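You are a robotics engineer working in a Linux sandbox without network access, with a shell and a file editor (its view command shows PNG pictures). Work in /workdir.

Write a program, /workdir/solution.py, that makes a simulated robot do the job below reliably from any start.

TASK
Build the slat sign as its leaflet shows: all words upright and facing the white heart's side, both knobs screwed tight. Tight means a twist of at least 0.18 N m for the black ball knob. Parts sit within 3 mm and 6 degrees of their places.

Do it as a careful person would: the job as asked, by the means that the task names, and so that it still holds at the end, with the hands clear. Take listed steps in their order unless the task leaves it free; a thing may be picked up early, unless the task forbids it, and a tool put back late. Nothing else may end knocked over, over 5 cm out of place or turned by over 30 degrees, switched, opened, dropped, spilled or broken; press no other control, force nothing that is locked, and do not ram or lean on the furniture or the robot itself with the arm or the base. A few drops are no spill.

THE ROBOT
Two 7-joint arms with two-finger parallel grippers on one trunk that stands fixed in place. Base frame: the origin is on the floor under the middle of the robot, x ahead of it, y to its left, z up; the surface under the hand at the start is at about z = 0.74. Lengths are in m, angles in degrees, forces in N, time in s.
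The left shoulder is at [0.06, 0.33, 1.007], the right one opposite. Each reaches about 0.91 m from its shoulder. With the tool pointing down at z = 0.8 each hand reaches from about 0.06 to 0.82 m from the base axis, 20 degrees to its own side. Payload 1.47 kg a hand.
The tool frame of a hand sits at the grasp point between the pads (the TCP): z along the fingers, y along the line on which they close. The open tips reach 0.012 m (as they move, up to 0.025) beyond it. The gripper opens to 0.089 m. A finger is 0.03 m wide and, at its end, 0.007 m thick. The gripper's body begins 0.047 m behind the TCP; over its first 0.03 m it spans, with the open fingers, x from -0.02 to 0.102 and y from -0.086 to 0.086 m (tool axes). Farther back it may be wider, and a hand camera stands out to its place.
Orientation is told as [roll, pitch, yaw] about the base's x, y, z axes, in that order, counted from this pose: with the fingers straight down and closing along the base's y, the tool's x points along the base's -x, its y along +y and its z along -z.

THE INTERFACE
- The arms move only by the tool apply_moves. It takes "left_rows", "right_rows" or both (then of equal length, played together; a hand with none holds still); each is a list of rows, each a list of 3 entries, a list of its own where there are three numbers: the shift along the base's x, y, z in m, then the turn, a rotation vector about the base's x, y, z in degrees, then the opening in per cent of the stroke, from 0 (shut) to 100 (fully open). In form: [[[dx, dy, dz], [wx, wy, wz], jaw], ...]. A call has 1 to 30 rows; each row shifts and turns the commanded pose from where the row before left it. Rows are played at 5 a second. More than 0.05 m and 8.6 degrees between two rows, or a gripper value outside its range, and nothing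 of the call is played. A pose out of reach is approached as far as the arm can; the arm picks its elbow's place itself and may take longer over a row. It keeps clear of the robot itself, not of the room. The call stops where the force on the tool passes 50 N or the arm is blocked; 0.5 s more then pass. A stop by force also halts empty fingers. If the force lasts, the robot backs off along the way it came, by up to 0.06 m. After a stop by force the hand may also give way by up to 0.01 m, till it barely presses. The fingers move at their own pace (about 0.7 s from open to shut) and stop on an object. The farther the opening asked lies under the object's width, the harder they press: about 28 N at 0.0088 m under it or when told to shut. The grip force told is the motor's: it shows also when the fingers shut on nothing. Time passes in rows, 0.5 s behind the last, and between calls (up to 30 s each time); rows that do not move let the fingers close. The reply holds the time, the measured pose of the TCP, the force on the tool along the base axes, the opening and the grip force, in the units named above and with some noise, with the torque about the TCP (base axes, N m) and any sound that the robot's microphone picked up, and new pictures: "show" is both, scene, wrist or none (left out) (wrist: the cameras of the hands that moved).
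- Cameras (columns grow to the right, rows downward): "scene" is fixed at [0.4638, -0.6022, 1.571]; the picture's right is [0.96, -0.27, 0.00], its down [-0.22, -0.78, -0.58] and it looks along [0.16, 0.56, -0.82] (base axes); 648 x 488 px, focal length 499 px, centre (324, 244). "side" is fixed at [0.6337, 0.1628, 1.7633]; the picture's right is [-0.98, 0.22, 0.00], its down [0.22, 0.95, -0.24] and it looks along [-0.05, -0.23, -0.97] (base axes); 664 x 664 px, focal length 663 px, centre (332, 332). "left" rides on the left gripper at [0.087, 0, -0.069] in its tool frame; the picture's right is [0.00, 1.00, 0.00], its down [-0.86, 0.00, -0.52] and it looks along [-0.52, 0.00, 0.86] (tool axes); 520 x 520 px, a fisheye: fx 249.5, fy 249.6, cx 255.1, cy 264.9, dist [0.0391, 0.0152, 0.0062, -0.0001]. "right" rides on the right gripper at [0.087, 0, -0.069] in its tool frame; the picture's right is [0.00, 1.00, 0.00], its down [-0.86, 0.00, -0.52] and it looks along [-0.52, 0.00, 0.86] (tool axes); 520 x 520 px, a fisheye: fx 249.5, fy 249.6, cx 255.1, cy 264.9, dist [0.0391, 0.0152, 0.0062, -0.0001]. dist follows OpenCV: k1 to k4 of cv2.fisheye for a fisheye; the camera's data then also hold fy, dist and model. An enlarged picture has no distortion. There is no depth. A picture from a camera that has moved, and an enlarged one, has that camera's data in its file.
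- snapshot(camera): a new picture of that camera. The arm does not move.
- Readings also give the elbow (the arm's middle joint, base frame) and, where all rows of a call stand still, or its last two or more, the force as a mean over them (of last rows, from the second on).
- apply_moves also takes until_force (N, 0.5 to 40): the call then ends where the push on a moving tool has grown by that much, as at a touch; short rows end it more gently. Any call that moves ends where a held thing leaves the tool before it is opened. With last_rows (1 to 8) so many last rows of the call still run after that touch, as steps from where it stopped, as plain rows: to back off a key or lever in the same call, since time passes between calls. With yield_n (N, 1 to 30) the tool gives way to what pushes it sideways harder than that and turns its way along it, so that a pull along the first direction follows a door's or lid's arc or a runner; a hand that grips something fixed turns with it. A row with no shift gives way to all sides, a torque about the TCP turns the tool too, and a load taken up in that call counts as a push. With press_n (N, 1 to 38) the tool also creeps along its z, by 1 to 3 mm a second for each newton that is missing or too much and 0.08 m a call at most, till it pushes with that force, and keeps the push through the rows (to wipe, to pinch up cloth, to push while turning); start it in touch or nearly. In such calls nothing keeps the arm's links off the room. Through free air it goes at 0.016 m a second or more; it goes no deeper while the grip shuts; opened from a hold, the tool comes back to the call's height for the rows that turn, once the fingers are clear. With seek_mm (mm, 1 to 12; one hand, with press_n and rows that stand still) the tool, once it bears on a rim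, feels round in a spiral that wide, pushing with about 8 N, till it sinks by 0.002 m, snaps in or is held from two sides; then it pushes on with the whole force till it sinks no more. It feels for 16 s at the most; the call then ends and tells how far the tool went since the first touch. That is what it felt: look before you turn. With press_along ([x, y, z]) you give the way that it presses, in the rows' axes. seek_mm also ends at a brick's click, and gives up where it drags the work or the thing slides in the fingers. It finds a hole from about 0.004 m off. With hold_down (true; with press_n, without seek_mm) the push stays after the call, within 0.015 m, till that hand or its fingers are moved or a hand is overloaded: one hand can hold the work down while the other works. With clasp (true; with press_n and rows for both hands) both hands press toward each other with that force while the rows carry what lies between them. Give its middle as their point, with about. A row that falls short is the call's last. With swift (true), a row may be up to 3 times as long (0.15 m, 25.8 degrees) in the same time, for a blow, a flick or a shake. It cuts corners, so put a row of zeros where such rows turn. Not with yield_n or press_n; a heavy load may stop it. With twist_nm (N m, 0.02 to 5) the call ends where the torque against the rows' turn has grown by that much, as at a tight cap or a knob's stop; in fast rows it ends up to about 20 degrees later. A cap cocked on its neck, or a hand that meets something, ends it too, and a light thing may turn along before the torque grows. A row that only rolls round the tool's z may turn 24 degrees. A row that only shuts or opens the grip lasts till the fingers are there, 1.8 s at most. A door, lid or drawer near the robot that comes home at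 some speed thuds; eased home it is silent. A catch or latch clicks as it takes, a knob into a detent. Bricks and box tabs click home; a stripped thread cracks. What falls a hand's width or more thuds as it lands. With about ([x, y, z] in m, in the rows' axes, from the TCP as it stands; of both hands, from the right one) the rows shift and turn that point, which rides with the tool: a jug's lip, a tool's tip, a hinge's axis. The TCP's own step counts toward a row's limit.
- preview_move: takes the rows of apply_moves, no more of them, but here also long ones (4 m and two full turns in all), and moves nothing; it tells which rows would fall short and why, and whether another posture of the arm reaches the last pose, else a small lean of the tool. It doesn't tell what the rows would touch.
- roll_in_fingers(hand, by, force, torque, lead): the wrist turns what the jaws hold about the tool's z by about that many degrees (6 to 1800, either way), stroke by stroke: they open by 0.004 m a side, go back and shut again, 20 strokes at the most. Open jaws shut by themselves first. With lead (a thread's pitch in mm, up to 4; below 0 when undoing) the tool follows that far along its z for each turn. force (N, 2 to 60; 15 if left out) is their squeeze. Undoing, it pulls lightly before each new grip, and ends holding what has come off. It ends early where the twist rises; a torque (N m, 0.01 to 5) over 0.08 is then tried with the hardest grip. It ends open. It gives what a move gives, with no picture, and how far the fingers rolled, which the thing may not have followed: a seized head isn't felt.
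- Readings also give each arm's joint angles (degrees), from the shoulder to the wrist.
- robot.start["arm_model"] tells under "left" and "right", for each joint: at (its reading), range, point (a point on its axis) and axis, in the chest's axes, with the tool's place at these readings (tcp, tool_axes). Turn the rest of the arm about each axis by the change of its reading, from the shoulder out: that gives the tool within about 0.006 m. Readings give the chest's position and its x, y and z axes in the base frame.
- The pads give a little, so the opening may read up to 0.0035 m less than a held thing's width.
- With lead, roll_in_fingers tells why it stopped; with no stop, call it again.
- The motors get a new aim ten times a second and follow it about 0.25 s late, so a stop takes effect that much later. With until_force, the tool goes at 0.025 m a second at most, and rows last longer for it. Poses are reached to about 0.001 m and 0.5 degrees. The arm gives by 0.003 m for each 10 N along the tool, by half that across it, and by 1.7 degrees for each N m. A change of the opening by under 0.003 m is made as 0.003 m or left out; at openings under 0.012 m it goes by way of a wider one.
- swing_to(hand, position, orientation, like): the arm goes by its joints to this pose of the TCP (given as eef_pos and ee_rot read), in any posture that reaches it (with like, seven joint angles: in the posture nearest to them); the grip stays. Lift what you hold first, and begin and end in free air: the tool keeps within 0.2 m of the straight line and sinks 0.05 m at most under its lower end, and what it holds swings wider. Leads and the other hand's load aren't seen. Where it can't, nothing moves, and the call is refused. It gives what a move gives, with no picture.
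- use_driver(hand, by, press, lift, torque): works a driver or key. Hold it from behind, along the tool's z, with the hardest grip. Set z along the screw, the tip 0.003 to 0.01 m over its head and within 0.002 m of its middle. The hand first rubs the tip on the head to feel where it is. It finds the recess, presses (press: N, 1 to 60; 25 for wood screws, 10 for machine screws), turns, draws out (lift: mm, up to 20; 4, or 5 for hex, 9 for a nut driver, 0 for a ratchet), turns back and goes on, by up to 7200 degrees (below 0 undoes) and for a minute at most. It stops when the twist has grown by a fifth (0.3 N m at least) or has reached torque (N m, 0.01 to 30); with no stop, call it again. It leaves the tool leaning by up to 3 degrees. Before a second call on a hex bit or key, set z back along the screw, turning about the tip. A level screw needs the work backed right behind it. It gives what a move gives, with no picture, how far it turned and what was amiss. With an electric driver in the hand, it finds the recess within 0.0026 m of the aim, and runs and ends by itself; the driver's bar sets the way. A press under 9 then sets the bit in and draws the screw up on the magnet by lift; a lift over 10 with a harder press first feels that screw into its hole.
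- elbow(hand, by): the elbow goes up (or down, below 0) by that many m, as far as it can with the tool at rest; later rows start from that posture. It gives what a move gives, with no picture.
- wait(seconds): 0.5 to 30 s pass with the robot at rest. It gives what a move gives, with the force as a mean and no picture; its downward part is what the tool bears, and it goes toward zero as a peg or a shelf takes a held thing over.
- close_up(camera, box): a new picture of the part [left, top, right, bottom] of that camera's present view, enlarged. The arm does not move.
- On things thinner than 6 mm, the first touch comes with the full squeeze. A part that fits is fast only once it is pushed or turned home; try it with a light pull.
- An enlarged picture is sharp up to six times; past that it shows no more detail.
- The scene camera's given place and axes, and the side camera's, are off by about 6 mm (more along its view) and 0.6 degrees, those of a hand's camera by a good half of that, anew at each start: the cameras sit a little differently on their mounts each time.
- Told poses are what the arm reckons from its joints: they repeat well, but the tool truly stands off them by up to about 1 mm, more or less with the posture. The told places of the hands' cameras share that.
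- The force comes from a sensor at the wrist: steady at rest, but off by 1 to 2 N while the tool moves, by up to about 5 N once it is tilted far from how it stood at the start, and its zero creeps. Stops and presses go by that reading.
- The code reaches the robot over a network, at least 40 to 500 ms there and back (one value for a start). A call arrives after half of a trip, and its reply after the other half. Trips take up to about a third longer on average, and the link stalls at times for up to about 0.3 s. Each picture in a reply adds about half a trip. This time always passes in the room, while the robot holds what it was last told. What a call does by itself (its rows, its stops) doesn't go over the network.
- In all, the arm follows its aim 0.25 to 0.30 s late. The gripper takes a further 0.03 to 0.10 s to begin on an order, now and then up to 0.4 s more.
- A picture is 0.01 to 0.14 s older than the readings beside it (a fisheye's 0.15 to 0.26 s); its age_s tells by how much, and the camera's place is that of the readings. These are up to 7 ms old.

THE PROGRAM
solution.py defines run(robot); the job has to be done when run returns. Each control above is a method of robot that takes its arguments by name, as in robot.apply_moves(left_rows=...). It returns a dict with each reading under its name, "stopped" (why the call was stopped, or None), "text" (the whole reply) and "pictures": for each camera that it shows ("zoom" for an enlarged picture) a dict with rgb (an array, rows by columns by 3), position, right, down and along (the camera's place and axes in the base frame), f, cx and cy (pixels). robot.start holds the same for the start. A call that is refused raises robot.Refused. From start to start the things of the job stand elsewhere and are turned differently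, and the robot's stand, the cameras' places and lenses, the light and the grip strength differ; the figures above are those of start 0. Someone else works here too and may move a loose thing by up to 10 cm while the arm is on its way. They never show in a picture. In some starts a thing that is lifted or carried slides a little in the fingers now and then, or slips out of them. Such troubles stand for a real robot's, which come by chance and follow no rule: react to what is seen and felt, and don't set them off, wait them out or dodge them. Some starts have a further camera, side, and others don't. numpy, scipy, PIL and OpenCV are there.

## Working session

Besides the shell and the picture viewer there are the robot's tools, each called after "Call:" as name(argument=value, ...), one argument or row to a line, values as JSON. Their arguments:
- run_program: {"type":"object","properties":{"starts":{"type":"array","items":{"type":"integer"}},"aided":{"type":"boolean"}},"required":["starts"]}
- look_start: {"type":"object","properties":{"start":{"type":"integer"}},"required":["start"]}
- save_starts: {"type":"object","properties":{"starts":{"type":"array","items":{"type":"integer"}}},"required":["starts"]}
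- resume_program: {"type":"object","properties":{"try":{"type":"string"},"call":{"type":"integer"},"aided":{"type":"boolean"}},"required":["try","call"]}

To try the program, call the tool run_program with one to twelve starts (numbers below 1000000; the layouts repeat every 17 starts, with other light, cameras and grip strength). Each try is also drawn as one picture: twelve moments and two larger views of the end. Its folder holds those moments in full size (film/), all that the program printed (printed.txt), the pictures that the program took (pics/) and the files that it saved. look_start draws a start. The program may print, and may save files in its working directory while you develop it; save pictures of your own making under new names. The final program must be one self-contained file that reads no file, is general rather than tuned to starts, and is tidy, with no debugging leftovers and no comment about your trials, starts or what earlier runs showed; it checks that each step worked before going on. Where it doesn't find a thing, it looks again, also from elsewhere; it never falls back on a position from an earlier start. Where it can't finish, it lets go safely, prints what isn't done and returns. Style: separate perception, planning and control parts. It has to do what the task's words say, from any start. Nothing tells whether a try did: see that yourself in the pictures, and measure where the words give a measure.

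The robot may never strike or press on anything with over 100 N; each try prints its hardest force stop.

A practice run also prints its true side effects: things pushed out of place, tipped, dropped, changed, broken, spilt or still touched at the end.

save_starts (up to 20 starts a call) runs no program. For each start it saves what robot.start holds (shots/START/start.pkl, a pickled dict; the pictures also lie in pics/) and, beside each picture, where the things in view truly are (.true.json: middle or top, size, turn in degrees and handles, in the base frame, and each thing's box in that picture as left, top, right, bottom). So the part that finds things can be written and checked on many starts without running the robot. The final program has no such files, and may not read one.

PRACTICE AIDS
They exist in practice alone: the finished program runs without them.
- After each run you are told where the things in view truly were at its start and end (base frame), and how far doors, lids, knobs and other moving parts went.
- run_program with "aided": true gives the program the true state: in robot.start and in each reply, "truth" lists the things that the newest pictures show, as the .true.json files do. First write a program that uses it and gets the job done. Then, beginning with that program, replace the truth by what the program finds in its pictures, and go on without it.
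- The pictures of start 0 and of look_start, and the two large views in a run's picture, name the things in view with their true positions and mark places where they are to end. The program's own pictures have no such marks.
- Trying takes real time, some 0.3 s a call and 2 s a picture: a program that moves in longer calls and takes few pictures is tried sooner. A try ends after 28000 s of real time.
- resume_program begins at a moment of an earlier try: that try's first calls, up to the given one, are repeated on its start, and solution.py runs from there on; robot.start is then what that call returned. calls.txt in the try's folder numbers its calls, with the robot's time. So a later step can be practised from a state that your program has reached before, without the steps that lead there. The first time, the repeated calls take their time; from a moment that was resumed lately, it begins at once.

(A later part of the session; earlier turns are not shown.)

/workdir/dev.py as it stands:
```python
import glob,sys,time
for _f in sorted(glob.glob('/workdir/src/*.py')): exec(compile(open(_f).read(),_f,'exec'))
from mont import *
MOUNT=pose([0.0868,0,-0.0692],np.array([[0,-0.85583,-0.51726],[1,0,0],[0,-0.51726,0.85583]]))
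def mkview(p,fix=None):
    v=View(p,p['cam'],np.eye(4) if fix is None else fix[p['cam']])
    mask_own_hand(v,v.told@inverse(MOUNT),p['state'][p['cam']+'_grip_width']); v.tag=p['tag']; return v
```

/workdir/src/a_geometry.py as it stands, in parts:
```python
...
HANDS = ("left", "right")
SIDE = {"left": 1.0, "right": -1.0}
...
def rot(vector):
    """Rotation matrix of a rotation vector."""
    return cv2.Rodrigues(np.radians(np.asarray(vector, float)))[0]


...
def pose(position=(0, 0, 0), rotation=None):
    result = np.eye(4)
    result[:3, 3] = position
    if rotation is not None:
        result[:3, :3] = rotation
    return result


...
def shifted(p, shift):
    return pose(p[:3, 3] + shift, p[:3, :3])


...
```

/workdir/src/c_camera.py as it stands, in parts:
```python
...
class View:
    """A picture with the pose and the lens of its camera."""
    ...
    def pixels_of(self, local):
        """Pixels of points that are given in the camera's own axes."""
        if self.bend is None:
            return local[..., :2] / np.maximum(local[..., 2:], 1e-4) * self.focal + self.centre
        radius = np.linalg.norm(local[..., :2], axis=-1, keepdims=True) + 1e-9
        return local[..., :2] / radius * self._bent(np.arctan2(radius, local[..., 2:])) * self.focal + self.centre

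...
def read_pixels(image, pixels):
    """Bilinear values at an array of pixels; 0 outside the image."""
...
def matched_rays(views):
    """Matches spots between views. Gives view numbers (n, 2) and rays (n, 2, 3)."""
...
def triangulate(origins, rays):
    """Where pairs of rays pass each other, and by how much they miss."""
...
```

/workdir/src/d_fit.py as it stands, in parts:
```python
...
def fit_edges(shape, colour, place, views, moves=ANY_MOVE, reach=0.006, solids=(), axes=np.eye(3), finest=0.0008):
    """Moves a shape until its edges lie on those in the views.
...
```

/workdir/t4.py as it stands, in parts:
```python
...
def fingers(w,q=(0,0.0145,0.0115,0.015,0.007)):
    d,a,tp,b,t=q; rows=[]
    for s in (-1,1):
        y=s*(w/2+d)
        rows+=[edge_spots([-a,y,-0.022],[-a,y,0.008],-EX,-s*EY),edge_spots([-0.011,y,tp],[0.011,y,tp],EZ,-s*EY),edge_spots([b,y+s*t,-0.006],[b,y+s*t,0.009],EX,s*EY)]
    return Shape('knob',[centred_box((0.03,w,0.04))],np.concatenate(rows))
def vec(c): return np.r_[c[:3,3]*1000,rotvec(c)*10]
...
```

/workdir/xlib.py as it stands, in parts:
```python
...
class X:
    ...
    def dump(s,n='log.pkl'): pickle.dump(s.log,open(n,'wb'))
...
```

```bash
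cd /workdir && cat > t7.py <<'E'
from t4 import *
import os
np.set_printoptions(suppress=True,linewidth=200)
C=pickle.load(open('cal.pkl','rb')); D=[]
M=pickle.load(open('match.pkl','rb')) if os.path.exists('match.pkl') else {}
for d in sorted(glob.glob('runs/008*')):
    L=pickle.load(open(d+'/log.pkl','rb')); fix=C[d][0]
    views=[mkview(p,fix) for p in L if p['tag']=='survey']
    if d not in M: M[d]=matched_rays(views)
    numbers,rays=M[d]
    isr=np.array([v.hand=='right' for v in views])
    def corr(p): return {hand: pose(p[6*k:6*k+3]/1000, rot(p[6*k+3:6*k+6]/10)) for k,hand in enumerate(HANDS)}
    def sl(p):
        f=corr(p); P=np.array([shifted(v.told@f[v.hand],SIDE[v.hand]*np.r_[p[12:14],0]/2000) for v in views])[numbers]
        return P[...,:3,3],np.einsum('nkij,nkj->nki',P[...,:3,:3],rays)
    def gaps(p,ch,h):
        o,l=(x[ch] for x in sl(p)); hits=o+l*((h[:,None]-o[...,2])/l[...,2])[...,None]
        return np.r_[(hits[:,0,:2]-hits[:,1,:2]).ravel()*1000,p*0.1]
    p=np.r_[vec(fix['left']),vec(fix['right']),0,0]
    paint=np.zeros((len(rays),3))
    for k,v in enumerate(views):
        own=numbers[:,0]==k; paint[own]=read_pixels(cv2.blur(v.rgb,(9,9)),v.pixels_of(rays[own,0]))
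    H=0.74+0.009*(paint[:,2]>paint[:,0])
    pts,miss=triangulate(*sl(p)); ch=(abs(miss)<0.002)&(abs(pts[:,2]-H)<0.004)
    p=least_squares(gaps,p,args=(ch,H[ch]),loss='cauchy',f_scale=0.4).x
    g=gaps(p,ch,H[ch])[:-14].reshape(-1,2); b=H[ch]>0.745
    print(d[-2:],p.round(1),np.median(abs(g[b])).round(2),np.median(abs(g[~b])).round(2),b.sum(),(~b).sum(),g.mean(0).round(2))
    for h in HANDS:
        P=[q for q in L if q['tag']=='finger' and q['cam']==h]; V=[View(q,h) for q in P]
        for v in V:
            v.pose=MOUNT@corr(p)[h]; g=cv2.blur(v.rgb.max(2),(3,3)); v.colours={'black':np.clip((100-g.astype(float))*8,0,255).astype(np.uint8)}
        F,s=fit_edges(fingers(P[0]['state'][h+'_grip_width']),'black',np.eye(4),V,(0,1,2),0.004,finest=0.0003); D.append(vec(F)[:3])
pickle.dump(M,open('match.pkl','wb'))
print(np.round(D,1).T); print(np.mean(D[::2],0).round(2),np.mean(D[1::2],0).round(2),np.std(D,0).round(2))
E
python3 t7.py
```

```text
37 [-2.   0.3 -7.7  1.5 -1.4 -1.4 -0.   1.2  1.5  0.2 -1.7  0.9  0.8  0.4] 0.4 0.42 572 1460 [0.09 0.02]
38 [ 2.9  0.2 -2.  -0.5 -2.3  0.9 -1.2 -1.4  6.9 -1.1 -2.5  1.6 -0.7 -1. ] 0.51 0.73 339 283 [0.14 0.01]
39 [ 2.   3.2 -3.4 -3.   0.2 -0.2 -3.8 -2.1 -4.5  3.5  2.7 -1.2 -1.4 -1. ] 0.51 0.59 284 721 [0.06 0.02]
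40 [ 0.9  0.6  4.6 -3.1 -1.  -4.1  4.8 -1.1  2.2  2.1 -2.  -4.2 -0.  -0.8] 0.41 0.41 580 1213 [0.04 0.01]
41 [ 1.9  0.6  1.6  0.2  3.1  3.6 -3.6 -0.3  3.6 -0.6 -1.2  0.5 -0.7  1.3] 0.45 0.56 430 822 [-0.01 -0.02]
42 [ 3.6 -3.3 -1.4 -1.5 -1.2  2.   0.4 -3.6 -3.8 -1.1 -3.6  0.8 -0.5  0.8] 0.44 0.52 254 254 [0.09 0.04]
43 [ 2.5 -1.4  4.8  1.8 -0.8 -2.7  1.5  7.2  2.7 -1.1 -2.   1.7 -0.4 -1. ] 0.37 0.47 617 1659 [ 0.02 -0.  ]
45 [ 0.9  1.2 -1.  -0.5  1.8  0.1  0.4  3.9  5.5 -3.8 -0.3 -0.9  0.1 -1.3] 0.39 0.42 477 1643 [0.03 0.04]
47 [ 0.2  0.2 -1.6  0.1 -0.6 -0.1  6.  -3.1 -0.3  0.6 -1.7 -1.9 -0.2 -1.2] 0.44 0.46 528 662 [-0.01  0.08]
48 [ 1.7 -1.3 -4.5  2.7 -0.1  1.2  1.2  0.7  1.5 -0.1 -1.   1.1  1.4 -1.2] 0.48 0.59 378 1107 [0.08 0.1 ]
49 [ 2.7 -2.2 -1.1  2.6  2.2  2.8 -0.9 -2.2 -1.9  0.6  0.4  1.9  0.3 -0.2] 0.37 0.42 637 1718 [-0.06  0.01]
50 [-0.9  3.  -2.7  2.5 -1.  -4.3  1.3 -0.1 -1.7  1.8 -0.2 -1.1 -1.6  0.8] 0.52 0.43 397 828 [-0.02  0.03]
[[ 0.2  0.3 -0.1 -0.2  0.5  0.5  0.1  0.1  0.8 -0.1  0.2  0.1  0.3 -2.6  0.2  0.1 -0.3 -0.3  0.3  0.4  0.3  0.   0.1 -0.2]
 [ 0.4  0.4  0.1 -0.1  0.1 -0.1  0.8  0.8  0.3  0.4  0.6  0.5  0.5  0.4  0.3  0.5  0.5  0.6  0.2  0.3  0.3  0.4  0.   0.2]
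 [-0.6 -0.2 -1.2 -1.  -1.3 -0.1 -0.7 -0.5 -0.7 -0.5 -1.  -0.3 -0.9 -2.  -1.5 -0.2 -0.3 -0.5 -1.3 -0.6 -0.9 -0.6 -0.3 -0.2]]
[ 0.22  0.35 -0.9 ] [-0.15  0.36 -0.56] [0.6  0.23 0.48]
```

```bash
cd /workdir && ls && ls src runs && wc -l src/*.py && cat src/a_geometry.py src/b_shapes.py
```

```text
cal.pkl
cal1.py
dev.py
g.py
match.pkl
mont.py
pics
runs
shots
solution.py
src
start0
t1.py
t2.py
t3.py
t4.py
t5.py
t6.py
t7.py
v
x1.py
x2.py
x3.py
x4.py
x5.py
xlib.py
runs:
002_start1
004_start1
005_start1
006_start10
006_start8
007_start13
007_start3
007_start4
007_start6
008_start37
008_start38
008_start39
008_start40
008_start41
008_start42
008_start43
008_start45
008_start47
008_start48
008_start49
008_start50

src:
a_geometry.py
b_shapes.py
c_camera.py
d_fit.py
g_arm.py
   91 src/a_geometry.py
  112 src/b_shapes.py
  165 src/c_camera.py
  105 src/d_fit.py
   52 src/g_arm.py
  525 total
"""Builds the slat sign: two posts on the foot, four slats, the top rail, two knobs.

The file has five parts: geometry, the parts' shapes, perception, planning and control.
Lengths are in m and angles in degrees; a pose is a 4 x 4 matrix in the base frame.
"""
import itertools
from dataclasses import dataclass, field

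import cv2
import numpy as np
from scipy import ndimage
from scipy.optimize import least_squares
from scipy.spatial.transform import Rotation

# ======================================================================================
# Geometry
# ======================================================================================

EX, EY, EZ = np.eye(3)
TOOL_DOWN = np.diag([-1.0, 1.0, -1.0])
HANDS = ("left", "right")
SIDE = {"left": 1.0, "right": -1.0}
OTHER = {"left": "right", "right": "left"}


def unit(v):
    v = np.asarray(v, float)
    return v / (np.linalg.norm(v, axis=-1, keepdims=True) + 1e-12)


def rot(vector):
    """Rotation matrix of a rotation vector."""
    return cv2.Rodrigues(np.radians(np.asarray(vector, float)))[0]


def rotvec(matrix):
    return Rotation.from_matrix(matrix[:3, :3]).as_rotvec(degrees=True)


def pose(position=(0, 0, 0), rotation=None):
    result = np.eye(4)
    result[:3, 3] = position
    if rotation is not None:
        result[:3, :3] = rotation
    return result


def inverse(p):
    return pose(-p[:3, :3].T @ p[:3, 3], p[:3, :3].T)


def apply(p, points):
    return np.asarray(points, float) @ p[:3, :3].T + p[:3, 3]


def shifted(p, shift):
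    return pose(p[:3, 3] + shift, p[:3, :3])


def turned(p, vector, about):
    """The pose p, turned by a rotation vector about a point."""
    r = rot(vector)
    return pose(about + r @ (p[:3, 3] - about), r @ p[:3, :3])


def axes_zx(z, x):
    """Axes with this z and an x as near to the given one as can be."""
    z = unit(z)
    x = unit(x - z * (z @ x))
    return np.stack([x, np.cross(z, x), z], axis=1)


def angle_between(a, b):
    return float(np.degrees(np.arccos(np.clip(unit(a) @ unit(b), -1, 1))))


def heading(v):
    return float(np.degrees(np.arctan2(v[1], v[0])))


def pose_gap(a, b):
    """Distance and angle between two poses."""
    cosine = (np.trace(a[:3, :3].T @ b[:3, :3]) - 1) / 2
    return np.linalg.norm(a[:3, 3] - b[:3, 3]), np.degrees(np.arccos(np.clip(cosine, -1, 1)))


def pointing_down(yaw, lean=0.0):
    """Tool axes with the fingers down; a lean above 0 raises the camera's side."""
    return rot(EZ * yaw) @ TOOL_DOWN @ rot(EY * lean)


# ======================================================================================
# Shapes of the parts and of the hand
# ======================================================================================

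BOARD_THICKNESS = 0.009
TENON_X = 0.095  # from the foot's middle; the studs and the rail's holes are as far apart
FOOT_HEIGHT = 0.024
TENON_HEIGHT = 0.02
POST_HEIGHT = 0.13
STUD_HEIGHT = 0.024
SLAT_HEIGHT = 0.032
RAIL_HEIGHT = 0.014
KNOB_WAIST = 0.015  # the height of a knob's middle over its base
KNOB_PROFILE = ((0.0105, -0.015), (0.014, -0.006), (0.014, 0.005), (0.006, 0.0135), (0.0001, 0.015))
FINGER_AND_PALM_BOXES = 7


@dataclass(eq=False)
class Shape:
    """A part in its own frame.

    Each row of edges is a spot on an edge: its place, the normals of the two faces that
    meet there, the radius by which it is rounded, whether it shows as a crease when both
    faces are seen, and whether it is on the part's outside.
    """
    kind: str
    boxes: list
    edges: np.ndarray

    @property
    def middle(self):
        return np.mean(self.boxes[0], axis=0)

    @property
    def size(self):
        return np.ptp(self.boxes[0], axis=0)

    @property
    def corners(self):
        return np.array([c for box in self.boxes for c in itertools.product(*np.transpose(box))])


def edge_spots(start, end, normal_a, normal_b, radius=0.0, crease=True, outer=True):
    count = int(np.clip(np.linalg.norm(np.subtract(end, start)) / 0.00237, 3, 24))
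    share = 0.06 + 0.88 * (np.arange(count)[:, None] + 0.5) / count
    rest = np.r_[unit(normal_a), unit(normal_b), radius, crease, outer]
    return np.c_[(1 - share) * start + share * end, np.tile(rest, (count, 1))]


def prism_edges(outline, bottom, top, radius=0.0, outer=True):
    """Edges of an upright prism with a counter-clockwise outline."""
    points = np.c_[outline, np.zeros(len(outline))]
    normals = unit(np.cross(np.roll(points, -1, axis=0) - points, EZ))
    rows = []
    for k, (a, b) in enumerate(zip(points, np.roll(points, -1, axis=0))):
        rows.append(edge_spots(a + EZ * top, b + EZ * top, normals[k], EZ, radius, outer=outer))
        rows.append(edge_spots(a + EZ * bottom, b + EZ * bottom, normals[k], -EZ, radius, outer=outer))
        if np.cross(normals[k - 1], normals[k])[2] > 0:
            rows.append(edge_spots(a + EZ * bottom, a + EZ * top, normals[k - 1], normals[k], radius, outer=outer))
    return np.concatenate(rows)


def box_edges(box, radius=0.0, outer=True):
    (x0, y0, z0), (x1, y1, z1) = np.add(box, [[radius], [-radius]])
    return prism_edges([(x0, y0), (x1, y0), (x1, y1), (x0, y1)], z0, z1, radius, outer)


def hole_edges(middle, radius, facing):
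    spokes = [rot(EZ * angle) @ EX for angle in range(0, 360, 15)]
    return np.array([np.r_[middle + spoke * radius, facing, -spoke, 0, True, False] for spoke in spokes])


def lathe_edges(profile, outer=True):
    """Edges of a convex turned body with a flat base; they show only as its outline."""
    points = np.array([(r, 0, z) for r, z in profile])
    normals = [-EZ] + [unit(np.cross(EY, b - a)) for a, b in zip(points, points[1:])] + [EZ]
    rims = np.array([np.r_[p, a, b, 0, False, outer] for p, a, b in zip(points, normals, normals[1:]) if p[0] > 0.001])
    flanks = np.concatenate([edge_spots(a, b, rot(EZ * -5) @ n, rot(EZ * 5) @ n, 0, False, outer)
                             for a, b, n in zip(points, points[1:], normals[1:])])
    rows = np.r_[rims, flanks]
    return np.concatenate([np.c_[(rows[:, :9].reshape(-1, 3) @ rot(EZ * angle).T).reshape(-1, 9), rows[:, 9:]]
                           for angle in range(0, 360, 10)])


def centred_box(size, middle=(0, 0, 0)):
    return np.array([np.subtract(middle, np.divide(size, 2)), np.add(middle, np.divide(size, 2))])


def box_surface(low, high, step):
    """Points that cover the faces of a box."""
    ticks = [np.linspace(a, b, int(np.ceil((b - a) / step)) + 1) for a, b in zip(low, high)]
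    points = np.stack(np.meshgrid(*ticks, indexing="ij"), axis=-1).reshape(-1, 3)
    return points[np.any(np.isclose(points, low) | np.isclose(points, high), axis=1)]


def tip_reach(width):
    """How far the fingertips reach beyond the TCP at an opening."""
    return float(np.interp(width, [0.0, 0.028, 0.053, 0.07, 0.089], [0.0248, 0.0238, 0.0207, 0.0173, 0.012]))


def hand_boxes(width):
    half, tip = width / 2, tip_reach(width)
    knuckle = np.interp(width, [0.0, 0.028, 0.089], [0.055, 0.068, 0.087])
    boxes = []
    for s in (-1, 1):
        boxes += [((-0.015, s * half, tip - 0.04), (0.015, s * (half + 0.013), tip)),
                  ((-0.015, s * half, tip - 0.06), (0.015, s * (half + 0.028), tip - 0.036)),
                  ((-0.013, s * 0.012, -0.09), (0.013, s * knuckle, tip - 0.05))]
    boxes += [((-0.033, -0.054, -0.12), (0.033, 0.054, -0.047))]
    return [(np.minimum(a, b), np.maximum(a, b)) for a, b in boxes]
```

```bash
cd /workdir && cat src/c_camera.py src/d_fit.py src/g_arm.py dev.py xlib.py mont.py
```

```text
# ======================================================================================
# Perception: cameras and their calibration
# ======================================================================================

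NOMINAL_TABLE_Z = 0.74
AREA = np.array([[0.13, -0.72], [1.0, 0.62]])  # the patch of the table that is searched


class View:
    """A picture with the pose and the lens of its camera."""

    def __init__(self, picture, hand, correction=np.eye(4)):
        self.hand = hand
        self.rgb = np.ascontiguousarray(picture["rgb"], dtype=np.uint8)
        axes = np.stack([picture["right"], picture["down"], picture["along"]], axis=1)
        self.told = pose(picture["position"], Rotation.from_matrix(axes).as_matrix())
        self.pose = self.told @ correction
        self.focal = np.array([picture["f"], picture.get("fy", picture["f"])], float)
        self.centre = np.array([picture["cx"], picture["cy"]], float) - 0.5
        self.bend = np.array(picture["dist"], float) if picture.get("model") == "fisheye" else None
        self.clear = np.ones(self.rgb.shape[:2], np.uint8)  # 0 where the hand hides the scene
        if self.bend is not None:
            rows, columns = np.indices(self.clear.shape)
            self.clear[np.hypot(columns - self.centre[0], rows - self.centre[1]) > 1.14 * self.focal[0]] = 0
        self.colours = None

    @property
    def position(self):
        return self.pose[:3, 3]

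    def _bent(self, angle):
        return angle * np.polyval(np.r_[self.bend[::-1], 1.0], angle ** 2)

    def pixels_of(self, local):
        """Pixels of points that are given in the camera's own axes."""
        if self.bend is None:
            return local[..., :2] / np.maximum(local[..., 2:], 1e-4) * self.focal + self.centre
        radius = np.linalg.norm(local[..., :2], axis=-1, keepdims=True) + 1e-9
        return local[..., :2] / radius * self._bent(np.arctan2(radius, local[..., 2:])) * self.focal + self.centre

    def project(self, points):
        return self.pixels_of((points - self.position) @ self.pose[:3, :3])

    def rays(self, pixels):
        """Unit directions of pixels, in the camera's own axes."""
        flat = (pixels - self.centre) / self.focal
        if self.bend is None:
            return unit(np.concatenate([flat, np.ones_like(flat[..., :1])], axis=-1))
        radius = np.linalg.norm(flat, axis=-1, keepdims=True) + 1e-9
        table = np.linspace(0, 1.5, 1500)
        angle = np.interp(radius, self._bent(table), table)
        return np.concatenate([flat / radius * np.sin(angle), np.cos(angle)], axis=-1)

    def sample(self, image, points):
        """Values of an image of this view's size where the points show."""
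        return read_pixels(image, self.project(points))

    def sees(self, points):
        return self.sample(self.clear, points) > 0


def read_pixels(image, pixels):
    """Bilinear values at an array of pixels; 0 outside the image."""
    flat = np.clip(pixels.reshape(-1, 2), -9, 9999).astype(np.float32)
    count = len(flat)
    flat = np.concatenate([flat, np.zeros((512 - count % 512, 2), np.float32)]).reshape(-1, 512, 2)
    values = cv2.remap(image, flat, None, cv2.INTER_LINEAR)
    return values.reshape((-1,) + image.shape[2:])[:count].reshape(pixels.shape[:-1] + image.shape[2:])


def level_grid(z, step, area=AREA):
    """Points of a level plane; the first index runs along x, the second along y."""
    x, y = np.meshgrid(*(np.arange(low, high, step) for low, high in np.transpose(area)), indexing="ij")
    return np.stack([x, y, np.full_like(x, z)], axis=-1)


def mask_own_hand(view, tool, width):
    """Marks where the hand's own fingers and body hide the scene."""
    for low, high in hand_boxes(width)[:FINGER_AND_PALM_BOXES]:
        outline = apply(tool, box_surface(low - 0.002, high + 0.002, 0.01))
        local = apply(inverse(view.pose), outline)
        pixels = view.pixels_of(local[local[:, 2] > 0.01])
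        cv2.fillConvexPoly(view.clear, cv2.convexHull(np.clip(pixels, -30000, 30000).astype(np.int32)), 0)


def matched_rays(views):
    """Matches spots between views. Gives view numbers (n, 2) and rays (n, 2, 3)."""
    step = 0.0012
    grid = level_grid(NOMINAL_TABLE_Z, step)
    sift = cv2.SIFT_create(nfeatures=1500, contrastThreshold=0.012)
    spots = []
    for view in views:
        pixels = view.project(grid)
        steep = np.linalg.norm((grid - view.position)[..., :2], axis=-1) < 1.5 * (view.position[2] - NOMINAL_TABLE_Z)
        mask = cv2.erode(read_pixels(view.clear, pixels) * steep.astype(np.uint8), np.ones((11, 11), np.uint8))
        keys, codes = sift.detectAndCompute(read_pixels(cv2.cvtColor(view.rgb, cv2.COLOR_RGB2GRAY), pixels), mask)
        places = grid[0, 0] + np.array([[k.pt[1], k.pt[0], 0] for k in keys]).reshape(-1, 3) * step
        spots.append((unit(places - view.position), unit(codes) if keys else np.zeros((0, 128))))
    numbers, rays = [], []
    for i, j in itertools.combinations(range(len(views)), 2):
        (a, codes_a), (b, codes_b) = spots[i], spots[j]
        base = views[j].position - views[i].position
        if min(len(a), len(b)) < 10 or not 0.04 < np.linalg.norm(base) < 0.36:
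            continue
        likeness = codes_a @ codes_b.T
        likeness[np.abs(unit(np.cross(a, base)) @ b.T) > 0.06] = 0
        best = likeness.argmax(axis=1)
        second, first = np.sqrt(2.001 - 2 * np.partition(likeness, -2, axis=1)[:, -2:]).T
        good = (first < 0.72 * second) & (first < 0.55) & (likeness.argmax(axis=0)[best] == np.arange(len(a)))
        numbers += [(i, j)] * int(good.sum())
        rays.append(np.stack([a[good] @ views[i].pose[:3, :3], b[best[good]] @ views[j].pose[:3, :3]], axis=1))
    return np.array(numbers), np.concatenate(rays)


def triangulate(origins, rays):
    """Where pairs of rays pass each other, and by how much they miss."""
    a, b, base = rays[:, 0], rays[:, 1], origins[:, 1] - origins[:, 0]
    normal = np.cross(a, b)
    along = np.sum(np.cross(base, b) * normal, axis=1) / (np.sum(normal ** 2, axis=1) + 1e-12)
    miss = np.sum(base * unit(normal), axis=1)
    return origins[:, 0] + a * along[:, None] + unit(normal) * miss[:, None] / 2, miss


def calibrate(views, start=None):
    """Finds how the hand cameras sit on their mounts, from views of the table and the board.

    Corrects the views' poses. Gives each hand's correction and the matched spots in space.
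    """
    numbers, rays = matched_rays(views)

    def corrections(p):
        return {hand: pose(p[6 * k:6 * k + 3] / 1000, rot(p[6 * k + 3:6 * k + 6] / 10))
                for k, hand in enumerate(HANDS)}

    def sight_lines(p):
        fix = corrections(p)
        poses = np.array([view.told @ fix[view.hand] for view in views])[numbers]
        return poses[..., :3, 3], np.einsum("nkij,nkj->nki", poses[..., :3, :3], rays)

    def misses(p):
        return np.r_[triangulate(*sight_lines(p))[1] * 1000, p * 0.1]

    def gaps_on_ground(p, chosen, height):
        origins, lines = (part[chosen] for part in sight_lines(p))
        hits = origins + lines * ((height[:, None] - origins[..., 2]) / lines[..., 2])[..., None]
        return np.r_[(hits[:, 0, :2] - hits[:, 1, :2]).ravel() * 1000, p * 0.1]

    p = start
    paint = np.zeros((len(rays), 3))
    for k, view in enumerate(views):
        own = numbers[:, 0] == k
        paint[own] = read_pixels(cv2.blur(view.rgb, (9, 9)), view.pixels_of(rays[own, 0]))
    height = NOMINAL_TABLE_Z + BOARD_THICKNESS * (paint[:, 2] > paint[:, 0])
    for reach in (0.012, 0.006, 0.004):
        points, miss = triangulate(*sight_lines(p))
        chosen = (np.abs(miss) < 0.002) & (np.abs(points[:, 2] - height) < reach)
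        p = least_squares(gaps_on_ground, p, args=(chosen, height[chosen]), loss="cauchy", f_scale=0.6).x
    print(np.round(p,1), chosen.sum(), len(chosen), np.median(np.abs(gaps_on_ground(p,chosen,height[chosen]))).round(2))  #DEV
    fix = corrections(p)
    for view in views:
        view.pose = view.told @ fix[view.hand]
    points, miss = triangulate(*sight_lines(p))
    return fix, points[np.abs(miss) < 0.0015]


# ======================================================================================
# Perception: fitting a shape's edges to pictures
# ======================================================================================

ANY_MOVE = (0, 1, 2, 3, 4, 5)  # shifts along x, y, z, then turns about them
LEVEL_MOVE = (0, 1, 2, 5)
SLIDE = (0, 1, 5)


def hidden(points, eye, solids):
    """Whether one of the solids, each a pose and a box, lies between the points and the eye."""
    result = np.zeros(len(points), bool)
    for place, (low, high) in solids:
        back = inverse(place)
        start = apply(back, points)
        way = apply(back, eye) - start + 1e-12
        a, b = (low - start) / way, (high - start) / way
        enter, leave = np.minimum(a, b).max(axis=1), np.maximum(a, b).min(axis=1)
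        result |= (enter < leave) & (leave > 0) & (enter < 1)
    return result


def visible_edges(shape, place, view, solids):
    """Edge spots that a view shows: places, directions along and across, and which are outline."""
    edges, r = shape.edges, place[:3, :3]
    points, a, b = apply(place, edges[:, :3]), edges[:, 3:6] @ r.T, edges[:, 6:9] @ r.T
    sight = unit(view.position - points)
    facing_a, facing_b = np.sum(a * sight, axis=1), np.sum(b * sight, axis=1)
    outline = facing_a * facing_b < 0
    keep = outline | ((np.minimum(facing_a, facing_b) > 0.08) & (edges[:, 10] > 0))
    edges, points, a, b, sight, outline = (x[keep] for x in (edges, points, a, b, sight, outline))
    along, out = unit(np.cross(a, b)), unit(a + b)
    across = unit(np.cross(along, sight))
    across *= np.where(np.sum(across * out, axis=1) < 0, -1, 1)[:, None]
    points = points + edges[:, 9:10] * np.where(outline[:, None], across, out)
    own = [] if shape.kind == "knob" else [(place, box) for box in shape.boxes]
    keep = view.sees(points) & ~hidden(points + out * (0.0004 + 0.5 * edges[:, 9:10]), view.position, own + list(solids))
    soft = (edges[:, 9] > 0) & ~outline
    return points[keep], along[keep], across[keep], (outline & (edges[:, 11] > 0))[keep], soft[keep]


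def edge_offsets(view, colour, spots, reach):
    """Looks across each edge spot for the picture's edge. Gives its offset and its strength."""
    points, along, across, outline, _ = spots
    pixel = np.linalg.norm(points - view.position, axis=1).mean() / view.focal[0]
    reach = max(reach, 2 * pixel)
    step = max(reach / 14, 0.6 * pixel)
    ticks = np.arange(-int(reach / step) - 4, int(reach / step) + 5) * step
    probes = (points[:, None, None] + across[:, None, None] * ticks[:, None, None]
              + along[:, None, None] * np.arange(-2, 3)[:, None] * max(pixel, 0.0003))
    pixels = view.project(probes)
    profile = np.sqrt(read_pixels(view.rgb, pixels).mean(axis=2) + 8) * 20
    strength = np.linalg.norm(ndimage.gaussian_filter1d(profile, 1.2, axis=1, order=1, mode="nearest"), axis=2)
    appeal = np.minimum(strength, 12 + 0.2 * strength) * np.exp(-0.7 * (ticks / reach) ** 2)
    if colour:
        inside = read_pixels(view.colours[colour], pixels).mean(axis=2) / 255
        fall = -ndimage.gaussian_filter1d(inside, 2.0, axis=1, order=1, mode="nearest") * 5
        appeal[outline] *= np.clip(fall[outline] + 0.25, 0.03, 1)
    appeal[:, 1:-1] *= (strength[:, 1:-1] >= strength[:, :-2]) & (strength[:, 1:-1] >= strength[:, 2:])
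    appeal *= ndimage.minimum_filter1d(read_pixels(view.clear, pixels).min(axis=2), 7, axis=1)
    best = appeal[:, 3:-3].argmax(axis=1) + 3
    rows = np.arange(len(points))
    before, peak, after = (strength[rows, best + k] for k in (-1, 0, 1))
    offset = ticks[best] + step * np.clip(0.5 * (after - before) / (2 * peak - before - after + 1e-6), -0.5, 0.5)
    return offset, peak * (appeal[rows, best] > 0), pixel


def fit_edges(shape, colour, place, views, moves=ANY_MOVE, reach=0.006, solids=(), axes=np.eye(3), finest=0.0008):
    """Moves a shape until its edges lie on those in the views.

    The allowed moves are told in the given axes. Gives the pose and the share of the shape's
    outline that the pictures bear out.
    """
    support = 0.0
    reaches = [reach] + list(np.geomspace(reach, finest, 2 + int(2 * np.log2(reach / finest)))) + [finest]
    for reach in reaches:
        middle = apply(place, shape.middle)
        slopes, offsets, trust, scales, outlines = [], [], [], [], []
        for view in views:
            spots = visible_edges(shape, place, view, solids)
            points, _, across, outline, soft = spots
            if len(points) < 5:
                continue
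            offset, strength, pixel = edge_offsets(view, colour, spots, reach)
            slopes.append(np.c_[across @ axes, np.cross(points - middle, across) @ axes][:, moves])
            offsets.append(offset)
            trust.append(np.clip((strength - 1.2) / 4, 0, 1) * np.where(soft, 0.2, 1))
            scales.append(np.full(len(points), max(reach / 3, 0.6 * pixel)))
            outlines.append(outline)
        if not slopes:
            return place, 0.0
        slopes, offsets, trust, scales, outlines = map(np.concatenate, (slopes, offsets, trust, scales, outlines))
        stiffness = np.diag(np.r_[[1.0] * 3, [shape.size.max() ** 2 / 16] * 3][list(moves)]) / reach ** 2
        change = np.zeros(len(moves))
        for widen in (3, 2, 1, 1, 1):
            weights = trust / (scales ** 2 + (offsets - slopes @ change) ** 2 / widen ** 2)
            change = np.linalg.solve((slopes.T * weights) @ slopes + stiffness, (slopes.T * weights) @ offsets)
        full = np.zeros(6)
        full[list(moves)] = change
        place = shifted(turned(place, axes @ np.degrees(full[3:]), middle), axes @ full[:3])
        borne_out = (np.abs(offsets - slopes @ change) < 2 * scales) & (trust > 0.15)
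        support = borne_out[outlines].sum() / (outlines.sum() + 3)
    return place, support


# ======================================================================================
# Planning: the arms
# ======================================================================================


class Arm:
    """Kinematics of one arm, from the model that the robot gives."""

    def __init__(self, model, chest):
        self.at = np.array(model["at"])
        self.low, self.high = np.array(model["range"], float).T
        self.points = apply(chest, model["point"])
        self.axes = unit(np.array(model["axis"]) @ chest[:3, :3].T)
        self.tool = chest @ pose(model["tcp"], Rotation.from_matrix(np.transpose(model["tool_axes"])).as_matrix())
        self.shoulder = self.points[0]

    def forward(self, joints):
        """The tool's pose, and a point on each joint's axis and that axis."""
        r, t = np.eye(3), np.zeros(3)
        points, axes = np.empty((7, 3)), np.empty((7, 3))
        for k, change in enumerate(joints - self.at):
            points[k], axes[k] = r @ self.points[k] + t, r @ self.axes[k]
            r = r @ rot(self.axes[k] * change)
            t = points[k] - r @ self.points[k]
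        return pose(t, r) @ self.tool, points, axes

    def posture(self, tool, least_bend=32.0):
        """Joint angles that reach a pose with the elbow up and away from the joints' ends, or None."""
        out = tool[:3, 3] - 0.247 * tool[:3, 2] - self.shoulder
        if not 0.17 < np.linalg.norm(out) < 0.73:
            return None
        joints = np.array([heading(out) * self.axes[0, 2], 0.0, 0.0, 100.0, 0.0, 80.0, 0.0])
        now, _, axes = self.forward(joints)
        joints[6] = (heading(tool[:3, 1]) - heading(now[:3, 1])) * np.sign(axes[6, 2])
        for step in range(40):
            joints[6] = (joints[6] + 180) % 360 - 180
            now, points, axes = self.forward(joints)
            error = np.r_[(tool[:3, 3] - now[:3, 3]) / 0.3, cv2.Rodrigues(tool[:3, :3] @ now[:3, :3].T)[0].ravel()]
            slope = np.c_[np.cross(axes, now[:3, 3] - points) / 0.3, axes].T
            excess = joints[6] - np.clip(joints[6], -160, 160)
            if np.linalg.norm(error) < 0.002 and abs(excess) < 2:
                break
            spare = np.eye(7)[6] * (abs(excess) > 0 and step > 6) + np.eye(7)[2] * (0.02 if step > 6 else 1.0)
            slope, error = np.r_[slope, [spare]], np.r_[error, -np.radians(excess) * spare[6]]
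            change = np.degrees(np.linalg.solve(slope.T @ slope + 0.002 * np.eye(7), slope.T @ error))
            joints += change * min(1.0, 25 / (np.abs(change).max() + 1e-9))
            joints[3] = max(joints[3], least_bend)
        else:
            return None
        return joints if np.all((joints > self.low + 8) & (joints < self.high - 8)) else None


import glob,sys,time
for _f in sorted(glob.glob('/workdir/src/*.py')): exec(compile(open(_f).read(),_f,'exec'))
from mont import *
MOUNT=pose([0.0868,0,-0.0692],np.array([[0,-0.85583,-0.51726],[1,0,0],[0,-0.51726,0.85583]]))
def mkview(p,fix=None):
    v=View(p,p['cam'],np.eye(4) if fix is None else fix[p['cam']])
    mask_own_hand(v,v.told@inverse(MOUNT),p['state'][p['cam']+'_grip_width']); v.tag=p['tag']; return v
import numpy as np, pickle, cv2, time
from scipy.spatial.transform import Rotation as Rot
DOWN=np.diag([-1.,1.,-1.])
def rv(v): return Rot.from_rotvec(np.radians(v)).as_matrix()
def Rz(a): return rv([0,0,a])
def Ry(a): return rv([0,a,0])
def Rx(a): return rv([a,0,0])
def unit(v): v=np.asarray(v,float); return v/np.linalg.norm(v)
def rpy2R(e): return Rot.from_euler('xyz',e,degrees=True).as_matrix()@DOWN
def R2rpy(R): return Rot.from_matrix(R@DOWN).as_euler('xyz',degrees=True)
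def proj(p,X):
    X=np.atleast_2d(X); Rc=np.stack([p['right'],p['down'],p['along']],1); c=(X-p['position'])@Rc
    if p.get('model')=='fisheye':
        r=np.hypot(c[:,0],c[:,1])+1e-12; t=np.arctan2(r,c[:,2]); k=p['dist']; td=t*(1+k[0]*t**2+k[1]*t**4+k[2]*t**6+k[3]*t**8)
        return np.stack([p['f']*td*c[:,0]/r+p['cx'],p['fy']*td*c[:,1]/r+p['cy']],1)
    return np.stack([p['f']*c[:,0]/c[:,2]+p['cx'],p['f']*c[:,1]/c[:,2]+p['cy']],1)
class X:
    def __init__(s,robot):
        s.r=robot; s.s=dict(robot.start); s.jaw={h:(100 if s.s[h+'_grip_width']>0.08 else 0) for h in('left','right')}; s.log=[]; s.mount={}; s.fixed={}
        for c,p in robot.start['pictures'].items():
            if c in('left','right'):
                P,R=s.pose(c); s.mount[c]=(R.T@(p['position']-P),R.T@np.stack([p['right'],p['down'],p['along']],1),p)
            else: s.fixed[c]=p
    def pose(s,h): return np.array(s.s[h+'_eef_pos']),rpy2R(s.s[h+'_ee_rot'])
    def upd(s,r): s.s.update(r); return r
    def move(s,h,P=None,R=None,jaw=None,step=0.04,astep=8,**kw):
        P0,R0=s.pose(h); P=P0 if P is None else np.array(P,float); R=R0 if R is None else R
        if jaw is not None: s.jaw[h]=jaw
        w=np.degrees(Rot.from_matrix(R@R0.T).as_rotvec()); d=P-P0
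        n=int(max(1,np.ceil(np.linalg.norm(d)/step),np.ceil(np.linalg.norm(w)/astep)))
        rows=[[(d/n).tolist(),(w/n).tolist(),s.jaw[h]]]*n
        for k in range(0,n,30):
            r=s.upd(s.r.apply_moves(**{h+'_rows':rows[k:k+30]},**kw))
            if r['stopped']: print('STOP',r['stopped']); break
        P1,R1=s.pose(h)
        print(h,'t',r['time'],'err',np.round((P1-P)*1000,1),np.round(np.degrees(Rot.from_matrix(R1@R.T).as_rotvec()),1),'q',s.s[h+'_joint angles'],'F',s.s[h+'_wrist_force'],'M',s.s[h+'_moment'],'w',s.s[h+'_grip_width'],s.s[h+'_grip_force'])
        return r
    def cam(s,c):
        if c in s.fixed: return s.fixed[c]
        P,R=s.pose(c); t,Rm,p=s.mount[c]; q=dict(p); Rc=R@Rm; q.update(position=P+R@t,right=Rc[:,0],down=Rc[:,1],along=Rc[:,2]); return q
    def keep(s,c,p,tag):
        p=dict(p); p.update(cam=c,tag=tag,state={k:v for k,v in s.s.items() if k not in('pictures','arm_model')}); s.log.append(p); return p
    def snap(s,c,tag=''):
        r=s.r.snapshot(camera=c); s.s['truth']=r.get('truth'); return s.keep(c,r['pictures'][c],tag)
    def zoom(s,c,Xw,rad,tag=''):
        p=s.cam(c); u=proj(p,Xw)[0]; h=rad*p['f']/np.linalg.norm(np.array(Xw)-p['position'])
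        box=[int(u[0]-h),int(u[1]-h),int(u[0]+h),int(u[1]+h)]
        try: r=s.r.close_up(camera=c,box=box)
        except s.r.Refused as e: print('refused',box,e); return
        s.s['truth']=r.get('truth'); p=s.keep(c,r['pictures']['zoom'],tag); p['box']=box; return p
    def look(s,h,Xw,dist,yaw,tilt=0):
        R=Rz(yaw)@DOWN@Ry(tilt); t,Rm,_=s.mount[h]
        d=R@Rm@unit([0,-0.15,1])
        return s.move(h,np.array(Xw)-d*dist-R@t,R)
    def dump(s,n='log.pkl'): pickle.dump(s.log,open(n,'wb'))
    def truth(s,name): return [t for t in s.r.start['truth'] if name in t['name']]
import pickle,cv2,numpy as np,json,sys
def mont(ims,cols,size=None):
    if size: ims=[cv2.resize(i,size,interpolation=cv2.INTER_AREA) for i in ims]
    h=max(i.shape[0] for i in ims); w=max(i.shape[1] for i in ims)
    rows=(len(ims)+cols-1)//cols
    o=np.zeros((rows*h,cols*w,3),np.uint8)
    for k,i in enumerate(ims):
        if i.ndim==2: i=np.dstack([i]*3)
        o[k//cols*h:k//cols*h+i.shape[0],k%cols*w:k%cols*w+i.shape[1]]=i
    return o
def save(n,im): cv2.imwrite(n,im[...,::-1] if im.ndim==3 else im)
def lab(im,t):
    im=np.ascontiguousarray(im).copy(); cv2.putText(im,str(t),(4,18),0,0.6,(255,0,0),2); return im
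def truth0(i):
    import glob
    T={}
    for f in glob.glob(f'/workdir/shots/{i}/pics/000_*.true.json'):
        for t in json.load(open(f))['things']:
            T[(t['name'],tuple(t['centre']))]=t
    return T
def rd(f): return cv2.imread(f)[...,::-1]
```

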